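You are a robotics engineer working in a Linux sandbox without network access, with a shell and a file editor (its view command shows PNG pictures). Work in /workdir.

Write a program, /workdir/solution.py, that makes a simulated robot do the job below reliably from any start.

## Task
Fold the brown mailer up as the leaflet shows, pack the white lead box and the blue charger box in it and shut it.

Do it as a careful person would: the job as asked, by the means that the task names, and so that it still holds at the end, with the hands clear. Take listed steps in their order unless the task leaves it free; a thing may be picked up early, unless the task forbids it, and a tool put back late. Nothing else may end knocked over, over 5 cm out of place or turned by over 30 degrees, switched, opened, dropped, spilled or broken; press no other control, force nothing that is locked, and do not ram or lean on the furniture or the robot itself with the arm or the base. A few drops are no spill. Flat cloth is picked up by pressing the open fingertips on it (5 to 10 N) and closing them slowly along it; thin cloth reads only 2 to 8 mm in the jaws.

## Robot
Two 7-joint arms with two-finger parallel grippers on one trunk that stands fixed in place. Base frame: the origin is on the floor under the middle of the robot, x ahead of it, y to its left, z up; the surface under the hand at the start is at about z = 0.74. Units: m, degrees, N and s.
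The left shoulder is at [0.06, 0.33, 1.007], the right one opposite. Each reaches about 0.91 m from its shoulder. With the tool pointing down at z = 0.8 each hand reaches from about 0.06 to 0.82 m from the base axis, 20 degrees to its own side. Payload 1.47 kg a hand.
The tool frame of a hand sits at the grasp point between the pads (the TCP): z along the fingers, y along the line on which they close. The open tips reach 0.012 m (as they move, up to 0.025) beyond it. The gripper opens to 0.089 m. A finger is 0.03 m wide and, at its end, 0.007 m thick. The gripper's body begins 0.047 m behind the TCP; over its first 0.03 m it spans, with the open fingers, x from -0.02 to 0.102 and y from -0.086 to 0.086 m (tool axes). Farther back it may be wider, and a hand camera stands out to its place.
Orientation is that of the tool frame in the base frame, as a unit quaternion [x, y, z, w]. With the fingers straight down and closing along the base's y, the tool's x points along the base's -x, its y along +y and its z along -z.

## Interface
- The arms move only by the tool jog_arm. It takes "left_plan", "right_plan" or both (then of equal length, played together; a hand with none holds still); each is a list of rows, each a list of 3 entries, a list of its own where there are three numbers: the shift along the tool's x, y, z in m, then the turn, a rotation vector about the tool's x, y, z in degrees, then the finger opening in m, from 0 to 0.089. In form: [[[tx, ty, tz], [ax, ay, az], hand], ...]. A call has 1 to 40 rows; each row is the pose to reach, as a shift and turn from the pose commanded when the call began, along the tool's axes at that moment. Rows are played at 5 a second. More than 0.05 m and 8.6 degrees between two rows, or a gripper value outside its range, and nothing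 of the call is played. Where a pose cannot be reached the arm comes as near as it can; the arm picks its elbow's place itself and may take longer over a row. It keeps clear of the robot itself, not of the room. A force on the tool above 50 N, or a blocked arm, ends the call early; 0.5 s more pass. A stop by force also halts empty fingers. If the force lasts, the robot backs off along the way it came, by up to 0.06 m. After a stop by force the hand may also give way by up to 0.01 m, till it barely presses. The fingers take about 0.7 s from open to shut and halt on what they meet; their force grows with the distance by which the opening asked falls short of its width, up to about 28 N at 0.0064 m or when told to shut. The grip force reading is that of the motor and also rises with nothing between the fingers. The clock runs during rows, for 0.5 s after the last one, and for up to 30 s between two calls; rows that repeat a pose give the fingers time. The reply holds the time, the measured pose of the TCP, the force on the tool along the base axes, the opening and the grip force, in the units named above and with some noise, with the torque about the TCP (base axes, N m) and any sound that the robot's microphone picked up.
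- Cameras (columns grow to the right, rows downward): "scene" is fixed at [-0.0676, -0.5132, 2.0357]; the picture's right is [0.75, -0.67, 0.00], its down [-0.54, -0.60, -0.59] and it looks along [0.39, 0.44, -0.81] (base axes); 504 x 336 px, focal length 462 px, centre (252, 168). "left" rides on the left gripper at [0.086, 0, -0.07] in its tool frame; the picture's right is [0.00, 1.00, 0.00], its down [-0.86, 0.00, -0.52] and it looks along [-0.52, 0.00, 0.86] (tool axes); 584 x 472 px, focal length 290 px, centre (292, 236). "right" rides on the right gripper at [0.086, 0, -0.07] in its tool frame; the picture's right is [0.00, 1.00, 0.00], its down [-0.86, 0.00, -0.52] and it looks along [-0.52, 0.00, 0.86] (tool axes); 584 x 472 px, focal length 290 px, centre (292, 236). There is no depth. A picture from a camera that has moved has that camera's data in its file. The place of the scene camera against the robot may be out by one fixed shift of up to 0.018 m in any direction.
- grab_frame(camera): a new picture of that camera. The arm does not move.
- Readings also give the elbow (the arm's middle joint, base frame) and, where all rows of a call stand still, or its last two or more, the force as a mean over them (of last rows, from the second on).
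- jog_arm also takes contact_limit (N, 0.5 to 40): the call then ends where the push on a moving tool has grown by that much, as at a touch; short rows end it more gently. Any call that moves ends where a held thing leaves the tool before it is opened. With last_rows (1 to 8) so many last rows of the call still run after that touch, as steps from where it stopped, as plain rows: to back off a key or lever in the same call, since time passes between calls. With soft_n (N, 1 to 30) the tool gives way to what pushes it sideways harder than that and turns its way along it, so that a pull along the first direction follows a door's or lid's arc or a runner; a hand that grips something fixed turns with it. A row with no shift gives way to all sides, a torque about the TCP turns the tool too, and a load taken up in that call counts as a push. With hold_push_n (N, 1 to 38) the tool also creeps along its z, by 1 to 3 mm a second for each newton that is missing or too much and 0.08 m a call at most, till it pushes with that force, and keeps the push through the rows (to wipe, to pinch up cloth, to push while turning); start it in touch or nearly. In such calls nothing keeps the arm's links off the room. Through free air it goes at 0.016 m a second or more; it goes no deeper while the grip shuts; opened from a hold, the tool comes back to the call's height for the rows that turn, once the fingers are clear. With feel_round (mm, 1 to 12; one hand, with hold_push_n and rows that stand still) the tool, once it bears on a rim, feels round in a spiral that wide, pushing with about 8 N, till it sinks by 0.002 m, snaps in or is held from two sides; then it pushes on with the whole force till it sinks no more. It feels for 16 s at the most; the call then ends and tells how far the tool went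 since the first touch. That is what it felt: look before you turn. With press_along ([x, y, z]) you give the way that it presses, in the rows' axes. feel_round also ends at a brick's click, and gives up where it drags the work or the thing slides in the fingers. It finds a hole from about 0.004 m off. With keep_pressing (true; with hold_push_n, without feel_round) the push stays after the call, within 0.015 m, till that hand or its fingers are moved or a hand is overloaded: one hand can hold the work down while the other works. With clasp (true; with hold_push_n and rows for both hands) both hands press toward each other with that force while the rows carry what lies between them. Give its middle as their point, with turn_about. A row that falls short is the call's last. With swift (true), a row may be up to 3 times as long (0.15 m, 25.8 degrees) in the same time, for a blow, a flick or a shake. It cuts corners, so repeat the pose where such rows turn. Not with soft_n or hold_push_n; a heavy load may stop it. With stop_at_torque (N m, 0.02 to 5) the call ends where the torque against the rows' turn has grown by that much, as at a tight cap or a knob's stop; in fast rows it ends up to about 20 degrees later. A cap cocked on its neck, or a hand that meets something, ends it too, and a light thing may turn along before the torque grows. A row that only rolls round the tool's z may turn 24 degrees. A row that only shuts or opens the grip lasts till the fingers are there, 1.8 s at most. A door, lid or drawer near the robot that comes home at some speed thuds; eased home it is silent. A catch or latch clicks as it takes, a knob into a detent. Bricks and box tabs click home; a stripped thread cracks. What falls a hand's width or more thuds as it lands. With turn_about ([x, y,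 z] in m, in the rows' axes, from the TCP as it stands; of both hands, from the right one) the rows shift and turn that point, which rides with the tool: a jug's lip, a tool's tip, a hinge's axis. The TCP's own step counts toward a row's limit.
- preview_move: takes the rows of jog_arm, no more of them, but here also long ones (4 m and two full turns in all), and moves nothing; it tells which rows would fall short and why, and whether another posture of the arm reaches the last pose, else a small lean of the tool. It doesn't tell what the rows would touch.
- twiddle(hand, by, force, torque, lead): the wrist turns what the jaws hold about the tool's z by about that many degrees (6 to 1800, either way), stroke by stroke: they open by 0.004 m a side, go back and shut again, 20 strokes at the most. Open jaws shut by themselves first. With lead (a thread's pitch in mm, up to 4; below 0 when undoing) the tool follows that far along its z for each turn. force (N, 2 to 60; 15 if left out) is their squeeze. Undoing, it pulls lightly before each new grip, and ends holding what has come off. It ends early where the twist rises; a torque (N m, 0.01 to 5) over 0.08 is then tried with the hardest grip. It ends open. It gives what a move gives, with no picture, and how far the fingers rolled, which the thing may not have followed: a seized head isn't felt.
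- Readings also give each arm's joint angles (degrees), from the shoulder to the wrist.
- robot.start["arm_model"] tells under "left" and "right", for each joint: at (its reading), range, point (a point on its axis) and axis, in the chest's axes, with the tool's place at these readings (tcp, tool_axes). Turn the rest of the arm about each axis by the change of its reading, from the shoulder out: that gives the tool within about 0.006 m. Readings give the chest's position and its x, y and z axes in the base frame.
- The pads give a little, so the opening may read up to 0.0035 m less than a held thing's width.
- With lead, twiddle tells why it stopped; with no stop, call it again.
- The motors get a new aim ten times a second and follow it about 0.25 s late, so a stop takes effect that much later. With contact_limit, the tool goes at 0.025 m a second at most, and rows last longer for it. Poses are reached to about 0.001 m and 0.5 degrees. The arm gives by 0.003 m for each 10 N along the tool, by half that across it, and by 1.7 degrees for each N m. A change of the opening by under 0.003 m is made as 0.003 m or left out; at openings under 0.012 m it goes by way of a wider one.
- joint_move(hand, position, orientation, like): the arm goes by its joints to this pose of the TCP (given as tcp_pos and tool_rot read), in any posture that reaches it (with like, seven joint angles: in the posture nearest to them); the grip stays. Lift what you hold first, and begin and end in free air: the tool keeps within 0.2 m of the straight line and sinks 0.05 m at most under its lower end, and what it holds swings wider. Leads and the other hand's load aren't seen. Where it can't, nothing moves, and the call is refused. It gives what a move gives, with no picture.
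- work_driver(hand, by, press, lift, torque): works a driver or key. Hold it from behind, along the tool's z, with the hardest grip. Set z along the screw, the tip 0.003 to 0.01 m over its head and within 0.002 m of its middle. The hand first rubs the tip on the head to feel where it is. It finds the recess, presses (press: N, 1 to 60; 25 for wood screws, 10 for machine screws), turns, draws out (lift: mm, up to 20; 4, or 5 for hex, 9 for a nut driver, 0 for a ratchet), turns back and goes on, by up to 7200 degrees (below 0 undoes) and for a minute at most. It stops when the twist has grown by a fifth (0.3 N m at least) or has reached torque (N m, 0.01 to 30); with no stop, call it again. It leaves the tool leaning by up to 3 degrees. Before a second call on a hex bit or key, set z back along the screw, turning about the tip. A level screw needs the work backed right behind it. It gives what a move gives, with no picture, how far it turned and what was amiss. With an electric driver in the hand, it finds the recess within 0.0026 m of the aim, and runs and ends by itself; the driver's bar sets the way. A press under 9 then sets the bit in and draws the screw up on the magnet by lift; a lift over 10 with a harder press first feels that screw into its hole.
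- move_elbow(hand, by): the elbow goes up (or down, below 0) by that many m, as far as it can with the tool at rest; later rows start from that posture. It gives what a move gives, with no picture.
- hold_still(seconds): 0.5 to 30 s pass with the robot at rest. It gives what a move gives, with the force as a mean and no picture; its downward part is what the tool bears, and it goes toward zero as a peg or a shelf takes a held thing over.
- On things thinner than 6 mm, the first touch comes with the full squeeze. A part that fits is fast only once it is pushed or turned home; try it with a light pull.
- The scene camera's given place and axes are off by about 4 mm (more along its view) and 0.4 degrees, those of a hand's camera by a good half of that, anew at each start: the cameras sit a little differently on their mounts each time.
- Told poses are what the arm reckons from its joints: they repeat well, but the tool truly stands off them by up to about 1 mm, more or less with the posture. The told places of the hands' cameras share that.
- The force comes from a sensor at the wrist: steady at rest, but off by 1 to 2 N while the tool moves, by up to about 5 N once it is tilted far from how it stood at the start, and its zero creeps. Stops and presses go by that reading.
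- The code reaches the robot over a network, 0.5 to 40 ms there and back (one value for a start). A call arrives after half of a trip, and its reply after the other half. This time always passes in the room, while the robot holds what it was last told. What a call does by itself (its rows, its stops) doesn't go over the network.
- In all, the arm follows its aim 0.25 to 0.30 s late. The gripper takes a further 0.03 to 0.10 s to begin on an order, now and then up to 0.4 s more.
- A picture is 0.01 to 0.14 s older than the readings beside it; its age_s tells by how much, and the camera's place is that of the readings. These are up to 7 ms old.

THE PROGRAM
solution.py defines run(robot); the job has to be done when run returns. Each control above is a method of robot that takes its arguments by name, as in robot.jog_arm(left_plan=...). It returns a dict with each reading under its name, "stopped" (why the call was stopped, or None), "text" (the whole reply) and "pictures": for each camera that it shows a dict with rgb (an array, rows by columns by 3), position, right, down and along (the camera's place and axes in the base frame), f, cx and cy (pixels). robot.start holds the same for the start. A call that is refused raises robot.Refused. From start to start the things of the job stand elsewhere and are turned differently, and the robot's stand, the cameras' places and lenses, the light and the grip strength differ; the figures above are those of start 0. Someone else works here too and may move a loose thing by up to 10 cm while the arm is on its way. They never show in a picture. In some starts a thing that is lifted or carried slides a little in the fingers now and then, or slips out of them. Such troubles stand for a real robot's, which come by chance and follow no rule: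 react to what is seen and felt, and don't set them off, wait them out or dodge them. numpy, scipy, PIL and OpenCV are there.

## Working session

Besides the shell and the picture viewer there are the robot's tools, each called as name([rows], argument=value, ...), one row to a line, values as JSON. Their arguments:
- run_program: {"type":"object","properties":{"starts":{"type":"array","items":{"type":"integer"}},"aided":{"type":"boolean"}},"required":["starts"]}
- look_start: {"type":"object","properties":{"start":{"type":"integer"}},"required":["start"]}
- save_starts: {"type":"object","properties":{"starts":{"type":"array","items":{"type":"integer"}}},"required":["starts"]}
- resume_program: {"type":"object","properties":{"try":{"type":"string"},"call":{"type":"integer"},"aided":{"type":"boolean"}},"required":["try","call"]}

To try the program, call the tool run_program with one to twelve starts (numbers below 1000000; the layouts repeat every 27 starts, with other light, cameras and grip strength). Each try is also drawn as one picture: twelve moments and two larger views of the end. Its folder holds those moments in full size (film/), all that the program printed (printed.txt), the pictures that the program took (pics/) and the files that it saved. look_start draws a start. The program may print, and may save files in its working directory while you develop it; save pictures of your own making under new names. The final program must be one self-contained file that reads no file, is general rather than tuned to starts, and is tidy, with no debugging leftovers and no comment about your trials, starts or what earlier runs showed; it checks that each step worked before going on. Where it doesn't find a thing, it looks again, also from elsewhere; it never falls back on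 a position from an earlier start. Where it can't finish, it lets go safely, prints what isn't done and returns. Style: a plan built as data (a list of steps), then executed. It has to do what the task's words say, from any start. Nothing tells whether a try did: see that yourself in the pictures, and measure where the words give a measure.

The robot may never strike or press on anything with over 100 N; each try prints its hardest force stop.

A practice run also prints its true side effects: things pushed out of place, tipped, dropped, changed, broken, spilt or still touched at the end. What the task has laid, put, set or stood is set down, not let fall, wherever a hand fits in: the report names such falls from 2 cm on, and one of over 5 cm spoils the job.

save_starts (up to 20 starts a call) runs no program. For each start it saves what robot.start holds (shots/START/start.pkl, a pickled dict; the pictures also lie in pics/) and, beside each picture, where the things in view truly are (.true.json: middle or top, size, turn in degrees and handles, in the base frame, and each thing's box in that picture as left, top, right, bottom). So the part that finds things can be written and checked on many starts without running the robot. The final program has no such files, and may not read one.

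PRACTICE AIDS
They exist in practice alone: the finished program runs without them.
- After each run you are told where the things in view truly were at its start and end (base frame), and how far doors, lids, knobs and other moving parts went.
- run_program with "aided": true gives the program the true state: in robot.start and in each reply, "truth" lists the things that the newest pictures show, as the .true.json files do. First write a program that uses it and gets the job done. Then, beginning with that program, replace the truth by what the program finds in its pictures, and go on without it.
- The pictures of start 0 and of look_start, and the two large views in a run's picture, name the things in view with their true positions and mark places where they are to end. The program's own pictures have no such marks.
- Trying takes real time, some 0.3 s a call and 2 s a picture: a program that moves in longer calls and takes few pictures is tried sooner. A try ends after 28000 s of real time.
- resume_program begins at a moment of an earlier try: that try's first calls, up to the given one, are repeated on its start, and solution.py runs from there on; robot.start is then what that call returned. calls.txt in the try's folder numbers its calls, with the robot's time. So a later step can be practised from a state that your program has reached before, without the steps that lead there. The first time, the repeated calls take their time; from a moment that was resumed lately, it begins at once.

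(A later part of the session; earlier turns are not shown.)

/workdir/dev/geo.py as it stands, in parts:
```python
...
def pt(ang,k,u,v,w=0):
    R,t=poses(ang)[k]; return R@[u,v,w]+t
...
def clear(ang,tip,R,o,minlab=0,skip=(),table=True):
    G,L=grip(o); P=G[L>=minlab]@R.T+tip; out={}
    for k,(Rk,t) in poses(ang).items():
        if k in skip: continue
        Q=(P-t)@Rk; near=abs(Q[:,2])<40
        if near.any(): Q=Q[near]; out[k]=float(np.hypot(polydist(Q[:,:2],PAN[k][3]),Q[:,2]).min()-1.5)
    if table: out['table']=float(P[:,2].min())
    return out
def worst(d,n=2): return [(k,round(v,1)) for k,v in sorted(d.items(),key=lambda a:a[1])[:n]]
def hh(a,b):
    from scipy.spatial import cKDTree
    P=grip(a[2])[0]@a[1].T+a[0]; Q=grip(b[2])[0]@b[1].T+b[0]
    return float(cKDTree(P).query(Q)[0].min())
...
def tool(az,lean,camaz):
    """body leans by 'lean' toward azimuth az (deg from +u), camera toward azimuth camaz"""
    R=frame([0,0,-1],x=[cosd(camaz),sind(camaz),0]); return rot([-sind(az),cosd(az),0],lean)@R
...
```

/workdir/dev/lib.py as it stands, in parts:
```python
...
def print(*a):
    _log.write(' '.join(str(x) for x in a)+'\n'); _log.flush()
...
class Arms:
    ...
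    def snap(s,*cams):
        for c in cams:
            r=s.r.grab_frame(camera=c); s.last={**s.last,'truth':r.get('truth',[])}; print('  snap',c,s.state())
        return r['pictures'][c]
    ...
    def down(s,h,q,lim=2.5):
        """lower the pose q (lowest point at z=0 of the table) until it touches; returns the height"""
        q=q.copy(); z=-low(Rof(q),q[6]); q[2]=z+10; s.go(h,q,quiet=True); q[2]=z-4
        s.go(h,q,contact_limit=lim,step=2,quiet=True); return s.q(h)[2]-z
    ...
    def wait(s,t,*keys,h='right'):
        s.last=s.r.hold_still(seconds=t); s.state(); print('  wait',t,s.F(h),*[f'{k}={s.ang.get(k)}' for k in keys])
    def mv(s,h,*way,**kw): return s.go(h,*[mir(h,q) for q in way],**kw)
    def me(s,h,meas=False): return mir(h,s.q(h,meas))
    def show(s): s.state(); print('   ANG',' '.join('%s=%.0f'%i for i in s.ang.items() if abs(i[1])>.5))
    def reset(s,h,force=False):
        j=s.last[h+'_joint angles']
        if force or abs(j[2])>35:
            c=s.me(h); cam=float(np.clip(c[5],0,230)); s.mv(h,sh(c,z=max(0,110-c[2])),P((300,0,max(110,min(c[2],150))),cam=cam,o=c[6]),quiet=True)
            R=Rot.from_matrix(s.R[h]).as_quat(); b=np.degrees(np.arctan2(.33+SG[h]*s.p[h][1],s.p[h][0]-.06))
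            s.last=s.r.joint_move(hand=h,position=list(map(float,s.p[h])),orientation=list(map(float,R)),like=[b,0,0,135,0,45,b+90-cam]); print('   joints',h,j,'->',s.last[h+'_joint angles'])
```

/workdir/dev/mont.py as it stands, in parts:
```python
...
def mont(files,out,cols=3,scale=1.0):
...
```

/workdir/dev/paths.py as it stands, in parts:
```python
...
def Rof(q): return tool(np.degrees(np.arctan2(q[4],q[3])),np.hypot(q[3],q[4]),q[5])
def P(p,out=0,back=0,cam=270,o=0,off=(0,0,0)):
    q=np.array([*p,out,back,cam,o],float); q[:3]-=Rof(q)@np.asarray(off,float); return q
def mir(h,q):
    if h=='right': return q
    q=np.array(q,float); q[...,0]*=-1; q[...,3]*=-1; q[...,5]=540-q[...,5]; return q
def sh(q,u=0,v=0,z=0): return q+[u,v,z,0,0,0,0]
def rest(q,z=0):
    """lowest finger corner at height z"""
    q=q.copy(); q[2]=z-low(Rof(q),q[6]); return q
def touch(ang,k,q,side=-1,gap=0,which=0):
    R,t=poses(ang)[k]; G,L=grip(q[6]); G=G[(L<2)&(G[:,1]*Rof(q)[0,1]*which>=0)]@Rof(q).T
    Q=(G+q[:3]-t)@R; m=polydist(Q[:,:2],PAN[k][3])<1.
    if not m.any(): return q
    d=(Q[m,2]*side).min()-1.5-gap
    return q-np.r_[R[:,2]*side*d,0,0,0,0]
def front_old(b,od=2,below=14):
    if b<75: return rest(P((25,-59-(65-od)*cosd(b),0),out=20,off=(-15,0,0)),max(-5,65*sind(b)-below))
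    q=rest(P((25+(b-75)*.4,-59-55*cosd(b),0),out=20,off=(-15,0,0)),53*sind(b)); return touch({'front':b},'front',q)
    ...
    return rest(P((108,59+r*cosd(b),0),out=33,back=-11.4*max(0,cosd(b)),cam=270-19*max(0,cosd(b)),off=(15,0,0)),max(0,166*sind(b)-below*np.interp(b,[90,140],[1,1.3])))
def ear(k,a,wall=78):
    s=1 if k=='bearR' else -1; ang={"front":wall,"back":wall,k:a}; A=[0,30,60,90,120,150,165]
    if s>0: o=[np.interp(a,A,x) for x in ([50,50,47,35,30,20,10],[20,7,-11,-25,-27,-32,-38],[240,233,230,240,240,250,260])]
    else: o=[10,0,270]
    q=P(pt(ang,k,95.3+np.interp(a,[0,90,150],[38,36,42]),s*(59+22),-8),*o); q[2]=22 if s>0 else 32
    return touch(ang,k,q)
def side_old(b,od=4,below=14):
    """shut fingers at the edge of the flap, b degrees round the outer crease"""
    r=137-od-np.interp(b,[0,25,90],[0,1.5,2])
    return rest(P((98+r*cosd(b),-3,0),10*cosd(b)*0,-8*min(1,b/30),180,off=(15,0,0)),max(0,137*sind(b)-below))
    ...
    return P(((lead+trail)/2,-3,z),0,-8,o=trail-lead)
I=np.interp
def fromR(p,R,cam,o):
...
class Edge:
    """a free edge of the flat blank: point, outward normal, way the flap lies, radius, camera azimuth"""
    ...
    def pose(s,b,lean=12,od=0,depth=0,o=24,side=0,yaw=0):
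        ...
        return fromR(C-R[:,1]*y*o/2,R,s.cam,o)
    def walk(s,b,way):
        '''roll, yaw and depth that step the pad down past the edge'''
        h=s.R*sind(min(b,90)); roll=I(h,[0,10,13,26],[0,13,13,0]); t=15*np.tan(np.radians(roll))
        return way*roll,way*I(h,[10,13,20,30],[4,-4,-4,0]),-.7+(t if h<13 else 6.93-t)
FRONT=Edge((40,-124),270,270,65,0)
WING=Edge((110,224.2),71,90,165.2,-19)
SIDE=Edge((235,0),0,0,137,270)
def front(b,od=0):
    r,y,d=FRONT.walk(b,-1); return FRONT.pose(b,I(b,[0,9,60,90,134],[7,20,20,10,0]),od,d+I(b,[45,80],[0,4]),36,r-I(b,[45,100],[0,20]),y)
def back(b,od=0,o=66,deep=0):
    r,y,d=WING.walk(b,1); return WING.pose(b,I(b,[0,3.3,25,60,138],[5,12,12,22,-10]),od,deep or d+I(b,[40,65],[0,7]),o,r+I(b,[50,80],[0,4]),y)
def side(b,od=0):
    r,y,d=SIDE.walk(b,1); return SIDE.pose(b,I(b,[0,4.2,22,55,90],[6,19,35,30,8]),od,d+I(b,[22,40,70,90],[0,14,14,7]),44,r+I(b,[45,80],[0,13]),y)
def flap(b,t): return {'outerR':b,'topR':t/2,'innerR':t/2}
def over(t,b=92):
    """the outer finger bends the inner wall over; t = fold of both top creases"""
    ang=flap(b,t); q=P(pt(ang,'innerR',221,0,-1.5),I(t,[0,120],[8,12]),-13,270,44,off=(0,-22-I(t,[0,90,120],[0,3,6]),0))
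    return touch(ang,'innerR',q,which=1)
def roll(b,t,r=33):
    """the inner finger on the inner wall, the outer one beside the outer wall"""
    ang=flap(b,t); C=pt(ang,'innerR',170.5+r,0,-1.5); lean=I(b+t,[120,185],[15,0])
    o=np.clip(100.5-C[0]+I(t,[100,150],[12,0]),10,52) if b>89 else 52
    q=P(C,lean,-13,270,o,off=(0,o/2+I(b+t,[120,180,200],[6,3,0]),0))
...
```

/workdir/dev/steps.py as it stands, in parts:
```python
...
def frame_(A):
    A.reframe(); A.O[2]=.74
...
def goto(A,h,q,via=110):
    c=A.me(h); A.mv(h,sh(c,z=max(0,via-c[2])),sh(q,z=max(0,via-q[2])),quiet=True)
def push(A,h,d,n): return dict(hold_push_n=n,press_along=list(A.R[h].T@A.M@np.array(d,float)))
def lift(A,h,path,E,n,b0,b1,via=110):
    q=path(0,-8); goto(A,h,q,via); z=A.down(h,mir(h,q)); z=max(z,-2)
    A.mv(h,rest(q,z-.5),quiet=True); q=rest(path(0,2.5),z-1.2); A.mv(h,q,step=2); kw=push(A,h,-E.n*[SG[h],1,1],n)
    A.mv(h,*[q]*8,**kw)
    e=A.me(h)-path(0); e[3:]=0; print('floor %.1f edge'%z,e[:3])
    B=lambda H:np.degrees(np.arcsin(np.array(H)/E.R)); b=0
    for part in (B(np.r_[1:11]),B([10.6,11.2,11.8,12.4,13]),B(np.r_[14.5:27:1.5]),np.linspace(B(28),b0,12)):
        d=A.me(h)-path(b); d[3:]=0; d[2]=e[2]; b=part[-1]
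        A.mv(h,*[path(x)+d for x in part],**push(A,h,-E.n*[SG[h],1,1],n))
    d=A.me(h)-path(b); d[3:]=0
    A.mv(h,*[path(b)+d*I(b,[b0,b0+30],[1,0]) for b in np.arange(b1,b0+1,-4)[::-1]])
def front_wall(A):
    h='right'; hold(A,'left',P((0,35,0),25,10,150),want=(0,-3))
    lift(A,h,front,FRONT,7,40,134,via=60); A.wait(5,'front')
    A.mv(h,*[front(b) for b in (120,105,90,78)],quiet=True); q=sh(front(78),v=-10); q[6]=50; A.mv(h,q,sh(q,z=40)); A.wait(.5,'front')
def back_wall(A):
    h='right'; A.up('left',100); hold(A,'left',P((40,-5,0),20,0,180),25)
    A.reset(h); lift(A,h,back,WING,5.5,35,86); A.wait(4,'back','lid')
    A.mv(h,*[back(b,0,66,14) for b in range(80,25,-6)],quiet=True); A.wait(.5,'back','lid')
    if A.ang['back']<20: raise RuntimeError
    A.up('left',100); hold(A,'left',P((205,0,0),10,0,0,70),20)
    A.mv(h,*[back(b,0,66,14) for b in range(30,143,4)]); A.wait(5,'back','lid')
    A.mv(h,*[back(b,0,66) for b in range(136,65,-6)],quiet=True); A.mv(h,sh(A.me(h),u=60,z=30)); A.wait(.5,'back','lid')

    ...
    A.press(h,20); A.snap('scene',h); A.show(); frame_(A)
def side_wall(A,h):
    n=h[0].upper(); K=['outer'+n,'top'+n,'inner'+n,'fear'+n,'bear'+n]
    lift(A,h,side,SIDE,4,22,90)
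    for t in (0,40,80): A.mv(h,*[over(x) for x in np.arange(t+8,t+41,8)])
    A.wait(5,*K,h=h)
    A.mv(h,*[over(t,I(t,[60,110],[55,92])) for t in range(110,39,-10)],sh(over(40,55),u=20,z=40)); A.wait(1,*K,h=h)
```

```bash
cd /workdir; cat runs/041_start0/log.txt | cut -c1-220 | head -60; sed -n '108,140p' runs/041_start0/calls.txt | cut -c1-150; ls runs/041_start0 runs/041_start0/*
```

```text
  snap scene bearR=84 fearR=86 fearL=86 bearL=86 lid=3 MOVED [-11. 424.] 1 tilt0
frame [0.424, 0.011, 0.741] -89.0
t276  l[-97.5  -0.3  69. ] e[-0.5 -0.3  0.4] F[-0.1 -0.2  1.3] o83 j[0, 6, 32, 126]   front=69 back=64
t278  l[-97.7  -0.4  67.4] e[-0.7 -0.4  0.3] F[-0.  -0.4  1. ] o71 j[-1, 5, 32, 123]   front=73 back=69
   ANG bearR=84 fearR=86 fearL=86 bearL=86 lid=3 front=73 back=69
t279  l[-97.3   0.3  65.6] e[-0.3  0.3  0.5] F[-0.3 -0.5  1.8] o59 j[-2, 4, 32, 121]   front=76 back=74
   ANG bearR=84 fearR=86 fearL=87 bearL=86 lid=3 front=76 back=74
t280  l[-97.1   0.9  63.6] e[-0.1  0.9  1. ] F[ 0.2 -0.   4.1] o49 j[-2, 3, 32, 119]   
   ANG bearR=84 fearR=86 fearL=86 bearL=86 lid=3 front=77 back=75
t281  l[-97.5   0.8  60.3] e[-0.5  0.8  0.7] F[0.1 0.5 2.9] o35 j[-2, 1, 32, 117]   front=85 back=77
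   ANG bearR=84 fearR=86 fearL=86 bearL=86 lid=3 front=85 back=77
t283  l[-97.1   0.4  58.1] e[-0.1  0.4  2. ] F[-0.2 -0.2  4.1] o27 j[-2, 0, 33, 116]   front=89
   ANG bearR=84 fearR=86 fearL=86 bearL=86 lid=3 front=89 back=77
t286  l[-97.8  -0.7  42.8] e[  2.1   3.8 -13.4] F[-2.3 -2.2 20.8] o30 j[-2, 3, 32, 118]   fearL=84 front=92 back=92
t287  l[-98.1  -0.8  42.8] e[1.  1.1 0. ] F[-0.  -0.4 20.6] o30 j[-2, 2, 32, 118]   
  snap scene 
  snap left 
   ANG bearR=84 fearR=86 fearL=84 bearL=85 lid=3 front=92 back=92
frame [0.424, 0.011, 0.742] -89.0
t303  r[213.3  -1.    2.9] e[1.6 0.5 1.1] F[ 3.8 -1.4  6.5] o46 j[118, -34, -108, -134] |l F[ 0.  0. 20.]   bearL=84
t305  r[213.4  -1.    2.8] e[1.6 0.6 1. ] F[ 3.7 -1.4  6.3] o46 j[118, -33, -108, -134] |l F[ 0.  0. 20.]   
floor 0.1 edge [-0.9  0.6 -0.2]
t308  r[209.8  -0.8  13.1] e[-3.4  0.1 -1.3] F[ 6.3 -0.8  0.4] o46 j[106, -32, -110, -132] |l F[-0.  0. 21.]   
t309  r[212.    2.3  17.6] e[ 2.3  0.2 -0.2] F[ 5.6 -0.4  0.5] o46 j[109, -26, -113, -123] |l F[-0. -0. 20.]   innerR=2 topR=2
t312  r[208.4   0.5  30.7] e[-0.1 -0.8  0.6] F[ 3.4 -0.7  0.4] o45 j[99, -49, -101, -143] |l F[-1. -0. 21.]   innerR=6 topR=7 outerR=2
t314  r[201.3   0.4  59.3] e[-0.6  0.4  0.6] F[ 0.4 -0.7  0.8] o45 j[93, -59, -97, -151] |l F[-0.  0. 20.]   innerR=-0 topR=-0
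t318  r[ 78.1  -0.4 127.9] e[-0.1 -0.4 -0.4] F[-0.1 -0.4  0.4] o45 j[108, -22, -72, -116] |l F[-0.  1. 20.]   
t320  r[ 40.   -0.1 118. ] e[0.2 0.3 0.1] F[ 0.3 -0.5  0.2] o45 j[122, -15, -83, -117] |l F[-1.  0. 20.]   
t322  r[17.5 -1.  88.6] e[-0.  -0.5 -0.1] F[ 0.1 -0.5  0.3] o45 j[146, -15, -107, -114] |l F[-1.  0. 20.]   
t323  r[17.9 -0.7 52.9] e[ 0.8 -0.   0.1] F[-0.1 -0.7  0.6] o45 j[158, -20, -122, -105] |l F[-1.  0. 20.]   outerR=0
  wait 5 [-0.  -0.7  0.5] outerR=0.3 topR=-0.4 innerR=-0.3 fearR=85.9 bearR=83.7
t332  r[132.2   0.1 156. ] e[-1.1  0.5 -0.3] F[-0.  -0.3  0.1] o45 j[90, -32, -60, -123] |l F[-1.  0. 20.]   
  wait 1 [ 0.1 -0.4  0.3] outerR=0.3 topR=-0.4 innerR=-0.3 fearR=85.9 bearR=83.7
108 258.5 s jog_arm
109 260.2 s jog_arm
110 260.3 s grab_frame
111 262.3 s jog_arm
112 266.5 s joint_move
113 266.5 s grab_frame
114 273.5 s jog_arm
115 274.5 s jog_arm
116 276.0 s jog_arm
117 277.6 s jog_arm
118 278.6 s jog_arm
119 280.1 s jog_arm
120 281.1 s jog_arm
121 282.6 s jog_arm
122 285.8 s jog_arm
123 287.0 s jog_arm
124 287.0 s grab_frame
125 287.0 s grab_frame
126 295.8 s jog_arm
127 298.3 s jog_arm
128 300.2 s jog_arm
129 301.0 s jog_arm
130 302.8 s jog_arm
131 305.0 s jog_arm
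132 307.6 s jog_arm
133 309.1 s jog_arm
134 311.5 s jog_arm
135 314.5 s jog_arm
136 318.5 s jog_arm
137 320.2 s jog_arm
138 321.8 s jog_arm
139 323.4 s jog_arm
140 328.9 s hold_still
runs/041_start0/calls.txt
runs/041_start0/film.png
runs/041_start0/log.txt
runs/041_start0/printed.txt
runs/041_start0/solution.py

runs/041_start0:
calls.txt
film
film.png
log.txt
pics
printed.txt
solution.py

runs/041_start0/film:
00_188s.png
01_198s.png
02_209s.png
03_222s.png
04_234s.png
05_251s.png
06_266s.png
07_281s.png
08_287s.png
09_303s.png
10_320s.png
11_334s.png

runs/041_start0/pics:
151_scene.json
151_scene.png
163_scene.json
163_scene.png
164_left.json
164_left.png
```

View /workdir/start0/pics/000_scene.png

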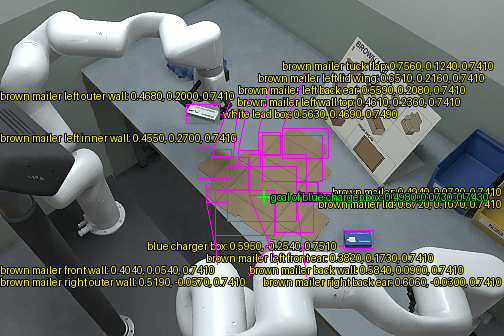

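```bash
cd /workdir/dev; python3 - <<'E'
import re
s=open('paths.py').read()
a=s.index('def front_old'); b=s.index('def ear(')
s=s[:a]+s[b:]
a=s.index('def side_old'); b=s.index('I=np.interp')
s=s[:a]+s[b:]
a=s.index('    def walk')
s=s[:a]+'''FRONT=Edge((40,-124),270,270,65,0)
WING=Edge((110,224.2),71,90,165.2,-19)
SIDE=Edge((235,0),0,0,68,90)
def front(b,od=0): return FRONT.pose(b,I(b,[10,45,90,134],[7,15,10,0]),od,I(b,[0,50,80],[-.8,-.8,11]),36,-I(b,[45,100],[0,20]))
def back(b,od=0,o=44,deep=0): return WING.pose(b,I(b,[20,60,138],[6,22,-10]),od,deep or I(b,[0,45,70],[-.7,-.7,14]),o,I(b,[50,80],[0,4]))
def side(b,od=0): return SIDE.pose(b,I(b,[10,45],[7,22]),od,I(b,[0,48,64],[-.8,-.8,20]),44)
def flap(b,t): return {'outerR':b,'topR':t/2,'innerR':t/2}
def over(b,t):
    """the outer finger under the inner wall; t = fold of both top creases"""
    ang=flap(b,t); q=P(pt(ang,'innerR',217,0,-1.5),I(b+t,[90,150],[22,28]),0,90,44,off=(0,22,0))
    return touch(ang,'innerR',q,which=-1)
def roll(b,t,r=33):
    """the inner finger on the inner wall, the outer one beside the outer wall"""
    ang=flap(b,t); C=pt(ang,'innerR',170.5+r,0,-1.5); lean=I(b+t,[90,130,185],[3,10,0])
    o=np.clip(100.5-C[0]+I(t,[100,150],[12,0]),10,52) if b>89 and t>80 else 52
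    q=P(C,lean,-13,270,o,off=(0,o/2+I(b+t,[120,180,200],[6,3,0]),0))
    return touch(ang,'innerR',q,which=-1) if t<165 else q
'''
s=s.replace("G=G[(L<2)&(G[:,1]*Rof(q)[0,1]*which>=0)]@Rof(q).T","G=G[(L<2)&(G[:,1]*Rof(q)[0,1]*which>=0)]@Rof(q).T")
open('paths.py','w').write(s)
E
cat > t1.py <<'E'
from paths import *
np.set_printoptions(precision=1,suppress=True,linewidth=200)
B={'front':92,'back':92,'fearR':88,'bearR':88,'fearL':86,'bearL':86,'lid':3}
print(tool(0,0,90))
Lq=mir('left',P((97,0,43),8,-8,0,27)); LH=(Lq[:3],Rof(Lq),27)
def rep(n,ang,q): print(n,q,worst(clear({**B,**ang},q[:3],Rof(q),q[6]),3),round(hh((q[:3],Rof(q),q[6]),LH)))
for b in (0,20,48,56,64): rep(('side',b),flap(0,b),side(b))
for b,t in ((0,60),(20,45),(45,40),(70,40),(92,40),(92,55),(92,70),(92,85)): rep(('over',b,t),flap(b,t),over(b,t))
for b,t in ((50,35),(70,40),(91,45),(91,70),(91,90),(90,110),(90,130),(90,150),(90,170),(90,180)): rep(('roll',b,t),flap(b,t),roll(b,t))
E
python3 t1.py
```

```text
[[ 0.  1.  0.]
 [ 1. -0.  0.]
 [ 0.  0. -1.]]
('side', 0) [213.3   0.    3.5   7.   -0.   90.   44. ] [('innerR', -0.8), ('table', 0.1), ('topR', 14.4)] 216
('side', 20) [210.    0.   28.4  11.3  -0.   90.   44. ] [('innerR', -0.6), ('table', 23.0), ('topR', 32.0)] 212
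('side', 48) [193.5   0.   60.   22.   -0.   90.   44. ] [('innerR', -0.5), ('wingR', 40.3), ('table', 49.5)] 207
('side', 56) [182.3   0.   56.4  22.   -0.   90.   44. ] [('innerR', -0.3), ('wingR', 33.1), ('table', 45.9)] 196
('side', 64) [170.3   0.   51.7  22.   -0.   90.   44. ] [('innerR', -0.5), ('wingR', 28.4), ('table', 41.2)] 184
('over', 0, 60) [225.4   0.   22.9  22.    0.   90.   44. ] [('innerR', 0.2), ('table', 12.4), ('topR', 39.7)] 242
('over', 20, 45) [217.4   0.   54.1  22.    0.   90.   44. ] [('innerR', -0.0), ('topR', 43.3), ('table', 43.6)] 231
('over', 45, 40) [180.1   0.  104.4  22.    0.   90.   44. ] [('innerR', -0.0), ('wingR', 35.4), ('topR', 58.3)] 198
('over', 70, 40) [ 85.8   0.  123.2  24.    0.   90.   44. ] [('innerR', -0.0), ('tuck', 18.6), ('lid', 24.1)] 110
('over', 92, 40) [ 43.4   0.  118.7  26.2   0.   90.   44. ] [('innerR', -0.0), ('tuck', 11.4), ('lid', 19.8)] 72
('over', 92, 55) [ 34.6   0.  109.9  27.7   0.   90.   44. ] [('innerR', -0.0), ('tuck', 10.2), ('lid', 18.0)] 64
('over', 92, 70) [28.3  0.  98.7 28.   0.  90.  44. ] [('innerR', -1.0), ('tuck', 8.8), ('lid', 16.5)] 56
('over', 92, 85) [25.   0.  86.2 28.   0.  90.  44. ] [('innerR', -1.3), ('tuck', 5.3), ('lid', 15.3)] 52
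('roll', 50, 35) [186.7   0.2  88.6   3.  -13.  270.   52. ] [('innerR', 0.1), ('topR', 29.6), ('outerR', 36.6)] 171
('roll', 70, 40) [144.1   0.4  98.6   6.5 -13.  270.   52. ] [('innerR', 0.0), ('topR', 26.7), ('outerR', 33.7)] 135
('roll', 91, 45) [104.3   0.5  94.8   8.9 -13.  270.   52. ] [('innerR', 0.0), ('tuck', 22.2), ('topR', 25.6)] 98
('roll', 91, 70) [ 93.1   0.3  86.1   4.4 -13.  270.   52. ] [('innerR', -0.0), ('tuck', 10.6), ('lid', 20.1)] 79
('roll', 91, 90) [ 87.6   0.   75.9   0.7 -13.  270.   52. ] [('innerR', -0.0), ('tuck', 11.6), ('lid', 13.4)] 69
('roll', 90, 110) [ 84.3  -0.   64.2   0.  -13.  270.   49.4] [('innerR', -0.0), ('outerR', 9.3), ('topR', 9.3)] 67
('roll', 90, 130) [ 83.7  -0.   51.8   0.  -13.  270.   39.9] [('innerR', -0.0), ('outerR', 4.2), ('topR', 4.2)] 74
('roll', 90, 150) [ 85.5  -0.   41.8   0.  -13.  270.   27.1] [('outerR', -0.5), ('topR', -0.5), ('innerR', -0.0)] 86
('roll', 90, 170) [ 92.2  -0.   35.4   0.  -13.  270.   16.7] [('innerR', -0.4), ('outerR', 1.2), ('topR', 1.2)] 99
('roll', 90, 180) [ 95.  -0.  34.   0. -13. 270.  11.] [('innerR', -0.0), ('topR', 0.0), ('outerR', 1.0)] 103
```

```bash
cd /workdir/dev; sed -i "s/    return touch(ang,'innerR',q,which=-1)$/    return touch(ang,'innerR',q,which=1)/" paths.py; python3 t1.py | grep over
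python3 - <<'E'
s=open('steps.py').read()
a=s.index('def lift('); b=s.index('def front_wall')
s=s[:a]+'''def lift(A,h,path,E,n,b0,b1,via=110,d=3):
    q=path(0,-8); goto(A,h,q,via); z=A.down(h,mir(h,q)); z=max(z,-2)
    A.mv(h,rest(q,z-.5),quiet=True); q=rest(path(0,2.5),z-1.2); A.mv(h,q,step=2); kw=push(A,h,-E.n*[SG[h],1,1],n)
    A.mv(h,*[q]*8,**kw)
    e=A.me(h)-path(0); e[3:]=0; print('floor %.1f edge'%z,e[:3])
    A.mv(h,*[path(x)+e for x in np.arange(b0,0,-d)[::-1]],**push(A,h,-E.n*[SG[h],1,1],n))
    e=A.me(h)-path(b0); e[3:]=0; print('  off',e[:3])
    A.mv(h,*[path(b)+e*I(b,[b0,b0+30],[1,0]) for b in np.arange(b1,b0+1,-4)[::-1]])
'''+s[b:]
s=s.replace("lift(A,h,front,FRONT,7,40,134,via=60)","lift(A,h,front,FRONT,8,39,134,via=60)").replace("lift(A,h,back,WING,5.5,35,86)","lift(A,h,back,WING,8,39,86,d=1)")
a=s.index('def side_wall')
s=s[:a]+'''def side_wall(A,h):
    n=h[0].upper(); K=['outer'+n,'top'+n,'inner'+n,'fear'+n,'bear'+n]
    lift(A,h,side,SIDE,7,27,64,d=2); A.show()
    A.mv(h,*[over(b,I(b,[0,45],[60,40])) for b in range(5,50,5)])
    A.mv(h,*[over(b,40) for b in range(50,92,5)])
    A.mv(h,*[over(92,t) for t in range(40,86,5)])
    A.wait(5,*K,h=h)
    A.mv(h,*[over(I(t,[35,75],[55,92]),t) for t in range(80,34,-5)],sh(over(55,35),u=20,z=5),sh(over(55,35),u=20,z=50)); A.wait(1,*K,h=h)
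def roll_wall(A,h):
    n=h[0].upper(); K=['outer'+n,'top'+n,'inner'+n,'fear'+n,'bear'+n]
    q=sh(roll(50,40),u=15); A.mv(h,sh(q,u=20,z=70),quiet=True); A.mv(h,q)
    A.mv(h,*[roll(b,45) for b in range(50,92,8)])
    A.mv(h,*[roll(91,t) for t in range(45,91,5)])
    for t0 in (90,120,150): A.mv(h,*[roll(90,t) for t in range(t0+5,t0+31,5)]); A.show()
    A.wait(2,*K,h=h); A.snap('scene',h)
'''
open('steps.py','w').write(s)
E
cat > ex.py <<'E'
from steps import *
def run(robot):
    A=Arms(robot); A.snap('scene')
    frame_(A); A.reset('right'); side_wall(A,'right'); roll_wall(A,'right')
E
```

```text
('over', 0, 60) [175.6   0.   51.7  22.    0.   90.   44. ] [('innerR', 0.0), ('wingR', 30.2), ('table', 41.2)] 190
('over', 20, 45) [166.1   0.   78.   22.    0.   90.   44. ] [('innerR', 0.0), ('wingR', 25.9), ('topR', 45.1)] 180
('over', 45, 40) [132.4   0.  108.6  22.    0.   90.   44. ] [('innerR', -0.0), ('wingR', 29.7), ('lid', 35.5)] 151
('over', 70, 40) [ 85.8   0.  123.2  24.    0.   90.   44. ] [('innerR', -0.0), ('tuck', 18.6), ('lid', 24.1)] 110
('over', 92, 40) [ 43.4   0.  118.7  26.2   0.   90.   44. ] [('innerR', -0.0), ('tuck', 11.4), ('lid', 19.8)] 72
('over', 92, 55) [ 34.6   0.  109.9  27.7   0.   90.   44. ] [('innerR', -0.0), ('tuck', 10.2), ('lid', 18.0)] 64
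('over', 92, 70) [28.6  0.  99.7 28.   0.  90.  44. ] [('innerR', 0.0), ('tuck', 9.0), ('lid', 16.7)] 57
('over', 92, 85) [25.2  0.  88.7 28.   0.  90.  44. ] [('innerR', -0.0), ('tuck', 5.5), ('lid', 15.5)] 52
```

resume_program(try="041_start0", call=125, aided=true)

```text
start 0: the program ran to its end; ended at 341 s after 25 calls; force stops 0; side effects: mailer right inner is still touched; picture: runs/042_start0/film.png
truly, at the start (base frame, m): brown mailer middle [0.494, 0.072, 0.741], turned -79.0 degrees; white lead box middle [0.563, 0.469, 0.749], turned 119.0 degrees; brown mailer inside top [0.498, 0.073, 0.743], turned -79.0 degrees; blue charger box middle [0.595, -0.254, 0.751], turned 138.0 degrees; brown mailer left inner wall middle [0.455, 0.27, 0.741], turned to 0.0 degrees (shut 90.0, open 0.0); brown mailer left wall top middle [0.461, 0.236, 0.741], turned to 0.0 degrees (shut 90.0, open 0.0); brown mailer left outer wall middle [0.468, 0.2, 0.741], turned to -0.0 degrees (shut 90.0, open 0.0); brown mailer left back ear middle [0.559, 0.208, 0.741], turned to 0.0 degrees (shut 90.0, open 0.0); brown mailer left front ear middle [0.382, 0.173, 0.741], turned to -0.0 degrees (shut 90.0, open 0.0); brown mailer left lid wing middle [0.651, 0.216, 0.741], turned to 0.0 degrees (shut 90.0, open 0.0); brown mailer back wall middle [0.584, 0.09, 0.741], turned to -0.0 degrees (shut 90.0, open 0.0); brown mailer front wall middle [0.404, 0.054, 0.741], turned to 0.0 degrees (shut 90.0, open 0.0); brown mailer lid middle [0.672, 0.107, 0.741], turned to -0.0 degrees (shut 90.0, open 0.0); brown mailer tuck flap middle [0.756, 0.124, 0.741], turned to -0.0 degrees (shut 90.0, open 0.0); brown mailer right back ear middle [0.606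, -0.03, 0.741], turned to 0.0 degrees (shut 90.0, open 0.0); brown mailer right outer wall middle [0.519, -0.057, 0.741], turned to -0.0 degrees (shut 90.0, open 0.0)
truly, at the end (base frame, m): brown mailer middle [0.413, 0.091, 0.741], turned -86.0 degrees; white lead box middle [0.563, 0.469, 0.749], turned 119.0 degrees; brown mailer inside top [0.417, 0.092, 0.743], turned -86.0 degrees; blue charger box middle [0.595, -0.254, 0.751], turned 138.0 degrees; brown mailer right inner wall middle [0.423, -0.058, 0.795], turned to 3.2 degrees (shut 90.0, open 0.0); brown mailer right wall top middle [0.424, -0.069, 0.762], turned to 90.0 degrees (shut 90.0, open 0.0); brown mailer right outer wall middle [0.422, -0.038, 0.75], turned to 14.9 degrees (shut 90.0, open 0.0); brown mailer back wall middle [0.481, 0.096, 0.773], turned to 73.1 degrees (shut 90.0, open 0.0); brown mailer front wall middle [0.346, 0.087, 0.773], turned to 76.3 degrees (shut 90.0, open 0.0); brown mailer left back ear middle [0.449, 0.191, 0.779], turned to 85.7 degrees (shut 90.0, open 0.0); brown mailer left front ear middle [0.366, 0.185, 0.778], turned to 86.3 degrees (shut 90.0, open 0.0); brown mailer right front ear middle [0.379, -0.008, 0.778], turned to 85.8 degrees (shut 90.0, open 0.0); brown mailer right back ear middle [0.464, -0.008, 0.779], turned to 73.6 degrees (shut 90.0, open 0.0); brown mailer left outer wall middle [0.404, 0.222, 0.742], turned to 0.0 degrees (shut 90.0, open 0.0); brown mailer lid middle [0.505, 0.097, 0.859], turned to 2.7 degrees (shut 90.0, open 0.0); brown mailer right lid wing middle [0.512, -0.013, 0.86], turned to 0.5 degrees (shut 90.0, open 0.0)
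truly, parts that move: brown mailer left inner wall turns from 90 (shut) to 0 (open) degrees: 0 at the start, 0 to 0 on the way, 0 at the end; brown mailer left wall top turns from 90 (shut) to 0 (open) degrees: 0 at the start, 0 to 0 on the way, 0 at the end; brown mailer left outer wall turns from 90 (shut) to 0 (open) degrees: -0 at the start, -0 to 5.1 on the way, 0 at the end; brown mailer left back ear turns from 90 (shut) to 0 (open) degrees: 0 at the start, 0 to 89.2 on the way, 85.7 at the end; brown mailer left front ear turns from 90 (shut) to 0 (open) degrees: -0 at the start, -0 to 118.3 on the way, 86.3 at the end; brown mailer left lid wing turns from 90 (shut) to 0 (open) degrees: 0 at the start, 0 to 0 on the way, 0 at the end; brown mailer back wall turns from 90 (shut) to 0 (open) degrees: -0 at the start, -0 to 92.3 on the way, 73.1 at the end; brown mailer front wall turns from 90 (shut) to 0 (open) degrees: 0 at the start, 0 to 92.4 on the way, 76.3 at the end
```

```bash
cd /workdir; dev/L | cut -c1-220
```

```text
/workdir/runs/042_start0/
  snap scene fearL=87 bearL=87 front=92 back=92 lid=3 MOVED [-12. 424.] 1 tilt1
frame [0.424, 0.012, 0.743] -89.0
t296  r[210.8  -0.3   3.4] e[ 0.  -0.3  0.8] F[ 2.2 -0.4  3.4] o44 j[9, 8, 9, 4] |l F[ 0. -0. 20.]   bearR=84 fearR=86 MOVED [0. 0.] 0 tilt1
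t298  r[210.2  -0.2   3.2] e[-0.6 -0.2  0.6] F[6.6 0.2 4. ] o45 j[9, 8, 9, 5] |l F[ 0. -0. 20.]    MOVED [0. 0.] 0 tilt1
floor 0.4 edge [-3.1 -0.2 -0.3]
t299  r[210.6  -1.3   4.6] e[  6.5  -1.1 -32.4] F[2.2 0.8 0.6] o44 j[9, 8, 9, 4] |l F[-0. -0. 21.] touch ['stopped in row 4 (right hand): the held thing left the tool; the commanded pose is now the measured one']  MOVED 
  off [  3.4  -1.3 -32.7]
t302  r[170.2   0.7  51.6] e[-0.1  0.7 -0.1] F[ 2.2 -0.6  0.8] o44 j[2, 2, 15, -18] |l F[-0. -0. 21.]   innerR=17 topR=39 outerR=4
   ANG fearL=86 bearL=86 outerL=1 front=92 back=92 wingR=1 lid=3 innerR=17 topR=39 outerR=4 bearR=84 fearR=86
t304  r[132.    0.  108.7] e[-0.4  0.   0.1] F[ 2.2 -1.3  0.3] o44 j[4, -5, 17, -7] |l F[-2. -0. 20.]   innerR=15 fearL=90 bearL=89 outerL=5 topR=43 outerR=28 bearR=86 MOVED [-1.  0.] 0 tilt5
t307  r[ 55.7  -0.2 122.8] e[ 8.6 -0.2  3. ] F[ 0.8 -0.7  0.6] o44 j[9, -2, 21, -1] |l F[ 1. -1. 19.] touch ['stopped in row 9 (left hand): the held thing left the tool; the commanded pose is now the measured one'] fearL
t309  r[25.7 -0.1 89.6] e[ 0.6 -0.1  0.8] F[ 0.9 -0.   2.4] o44 j[11, 6, 23, -5] |l F[ 1. -1. 20.]   innerR=15 topR=82 MOVED [-31.  -0.] 0 tilt0
  wait 5 [ 0.7 -0.4  2.7] outerR=66.4 topR=83.8 innerR=13.7 fearR=88.9 bearR=84.5
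t319  r[138.5   0.2 166.1] e[-0.2  0.2 -0.5] F[ 0.4 -0.6  0.5] o44 j[3, -12, 15, -3] |l F[ 1. -1. 20.]   innerR=5 topR=47 MOVED [-31.  -0.] 0 tilt0
  wait 1 [ 0.2 -0.7  0.3] outerR=66.4 topR=47.0 innerR=4.9 fearR=88.9 bearR=84.5
t327  r[197.2  -0.6  88. ] e[ 0.3 -0.7 -1.6] F[-0.1 -0.6  0.2] o50 j[21, -11, 1, -156] |l F[-1. -1. 20.]   outerR=34 MOVED [-31.  -0.] 0 tilt0
t329  r[105.6   1.1  95.1] e[-0.4  0.6  0.1] F[ 0.6 -0.2  0.7] o50 j[28, -5, 5, -151] |l F[-1. -1. 20.]   innerR=8 topR=66 outerR=55 MOVED [-31.  -0.] 0 tilt0
t332  r[87.8  0.4 77.7] e[0.2 0.3 1.9] F[ 0.8 -0.8  2.8] o50 j[28, 1, 9, -130] |l F[-1. -1. 20.]   innerR=11 topR=93 MOVED [-31.  -0.] 0 tilt0
t333  r[82.   2.1 62.1] e[-1.7  2.1  4.2] F[-0.1  1.1  5.9] o48 j[28, 4, 9, -126] |l F[-1. -1. 20.]   topR=96 outerR=46 bearR=74 MOVED [-31.  -0.] 0 tilt0
   ANG fearL=118 bearL=86 outerL=1 front=92 back=77 lid=3 innerR=12 topR=96 outerR=46 bearR=74 fearR=89
t336  r[92.1  2.3 53.2] e[ 6.6  2.3 11.3] F[18.2 -5.8 26.8] o30 j[28, 5, 8, -125] |l F[-1. -0. 19.]   innerR=-11 topR=119 outerR=40 bearR=72 back=78 MOVED [-31.  -0.] 0 tilt0
   ANG fearL=118 bearL=86 outerL=1 front=92 back=78 lid=3 innerR=-11 topR=119 outerR=40 bearR=72 fearR=89
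t338  r[95.4  0.6 34.4] e[0.4 0.6 0.4] F[ 0.8 -0.2  1.3] o11 j[27, 7, 7, -124]   innerR=5 topR=106 outerR=12 back=74 fearL=86 front=76 fearR=86 bearR=74 MOVED [-71. -11.] 4 tilt0
   ANG fearL=86 bearL=86 front=76 back=74 lid=3 innerR=5 topR=106 outerR=12 bearR=74 fearR=86
  wait 2 [ 0.5 -0.2  0.9] outerR=14.9 topR=90.0 innerR=3.2 fearR=85.8 bearR=73.6
  snap scene  MOVED [-79. -10.] 3 tilt0
  snap right  MOVED [-79. -10.] 3 tilt0
```

View /workdir/runs/042_start0/film.png

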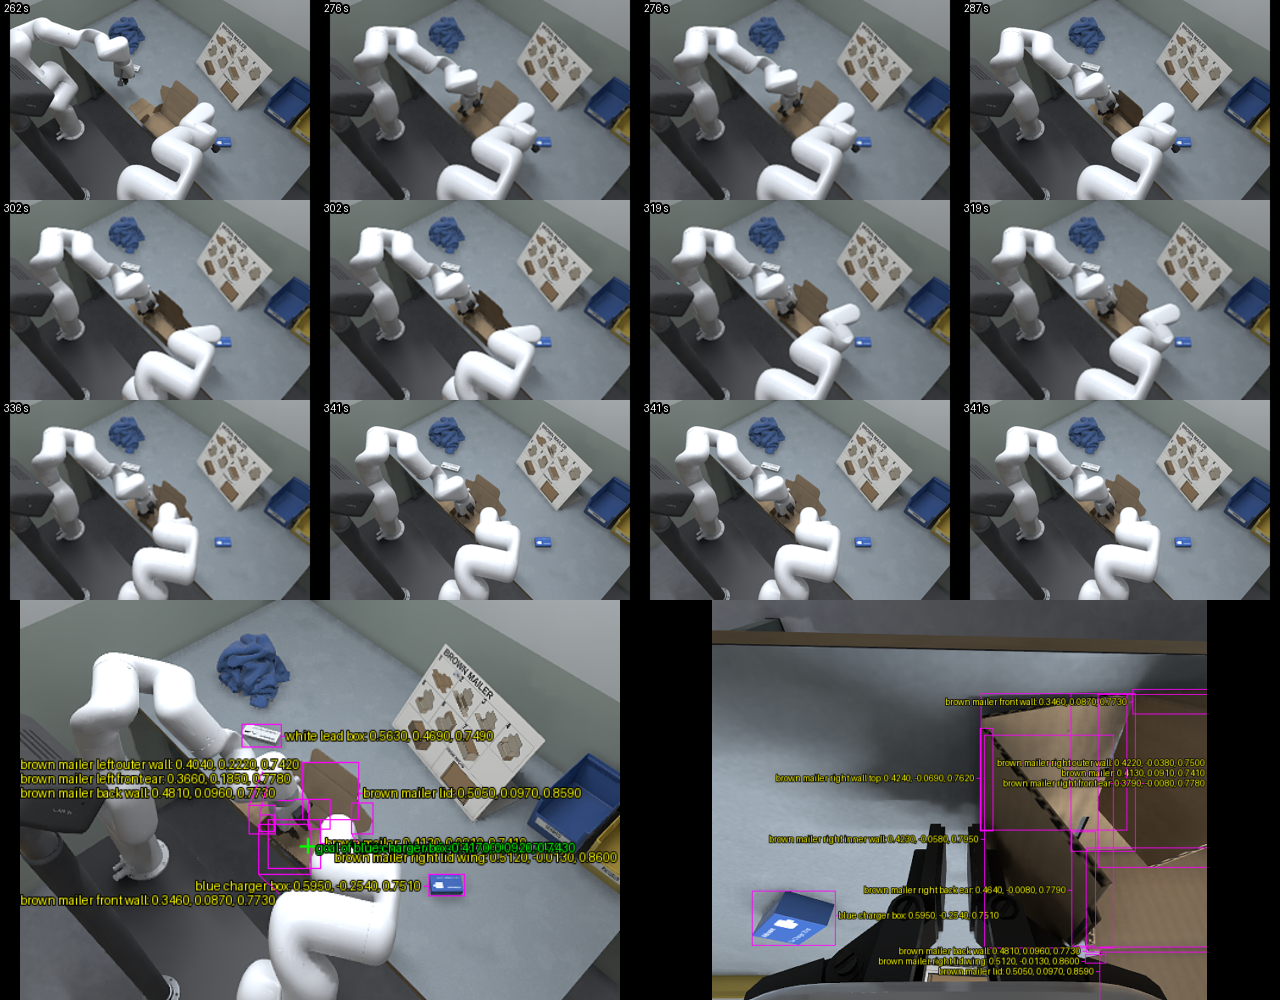

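```bash
cd /workdir; cat dev/mont.py; ls runs/042_start0/film runs/042_start0/pics; python3 -c "
from PIL import Image
import glob
for f in sorted(glob.glob('runs/042_start0/film/*'))[:1]: print(Image.open(f).size)"
```

```text
import sys,cv2,numpy as np
def mont(files,out,cols=3,scale=1.0):
    ims=[cv2.imread(f) if isinstance(f,str) else f for f in files]
    h=max(i.shape[0] for i in ims);w=max(i.shape[1] for i in ims)
    rows=(len(ims)+cols-1)//cols
    M=np.zeros((rows*h,cols*w,3),np.uint8)
    for k,i in enumerate(ims):
        M[(k//cols)*h:(k//cols)*h+i.shape[0],(k%cols)*w:(k%cols)*w+i.shape[1]]=i
    if scale!=1: M=cv2.resize(M,None,fx=scale,fy=scale,interpolation=cv2.INTER_AREA if scale<1 else cv2.INTER_CUBIC)
    cv2.imwrite(out,M)
if __name__=='__main__':
    mont(sys.argv[4:],sys.argv[1],int(sys.argv[2]),float(sys.argv[3]))
runs/042_start0/film:
00_262s.png
01_276s.png
02_276s.png
03_287s.png
04_302s.png
05_302s.png
06_319s.png
07_319s.png
08_336s.png
09_341s.png
10_341s.png
11_341s.png

runs/042_start0/pics:
165_left.json
165_left.png
166_scene.json
166_scene.png
192_scene.json
192_scene.png
193_right.json
193_right.png
(640, 400)
```

```bash
cd /workdir; python3 - <<'E'
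import cv2,glob,sys
sys.path.insert(0,'dev')
from mont import mont
F=sorted(glob.glob('runs/042_start0/film/*'))
ims=[cv2.resize(cv2.imread(F[i])[110:290,210:430],None,fx=2.6,fy=2.6,interpolation=cv2.INTER_CUBIC) for i in (3,6,11)]
mont(ims+['runs/041_start0/pics/164_left.png'],'dev/m.png',2,1)
E
cat runs/042_start0/log.txt | sed -n 8,12p | cut -c200-500
```

```text
 measured one'] fearL=118 innerR=10 bearL=86 outerL=1 topR=33 back=75 outerR=67 fearR=89 MOVED [-31.  -0.] 0 tilt0
```

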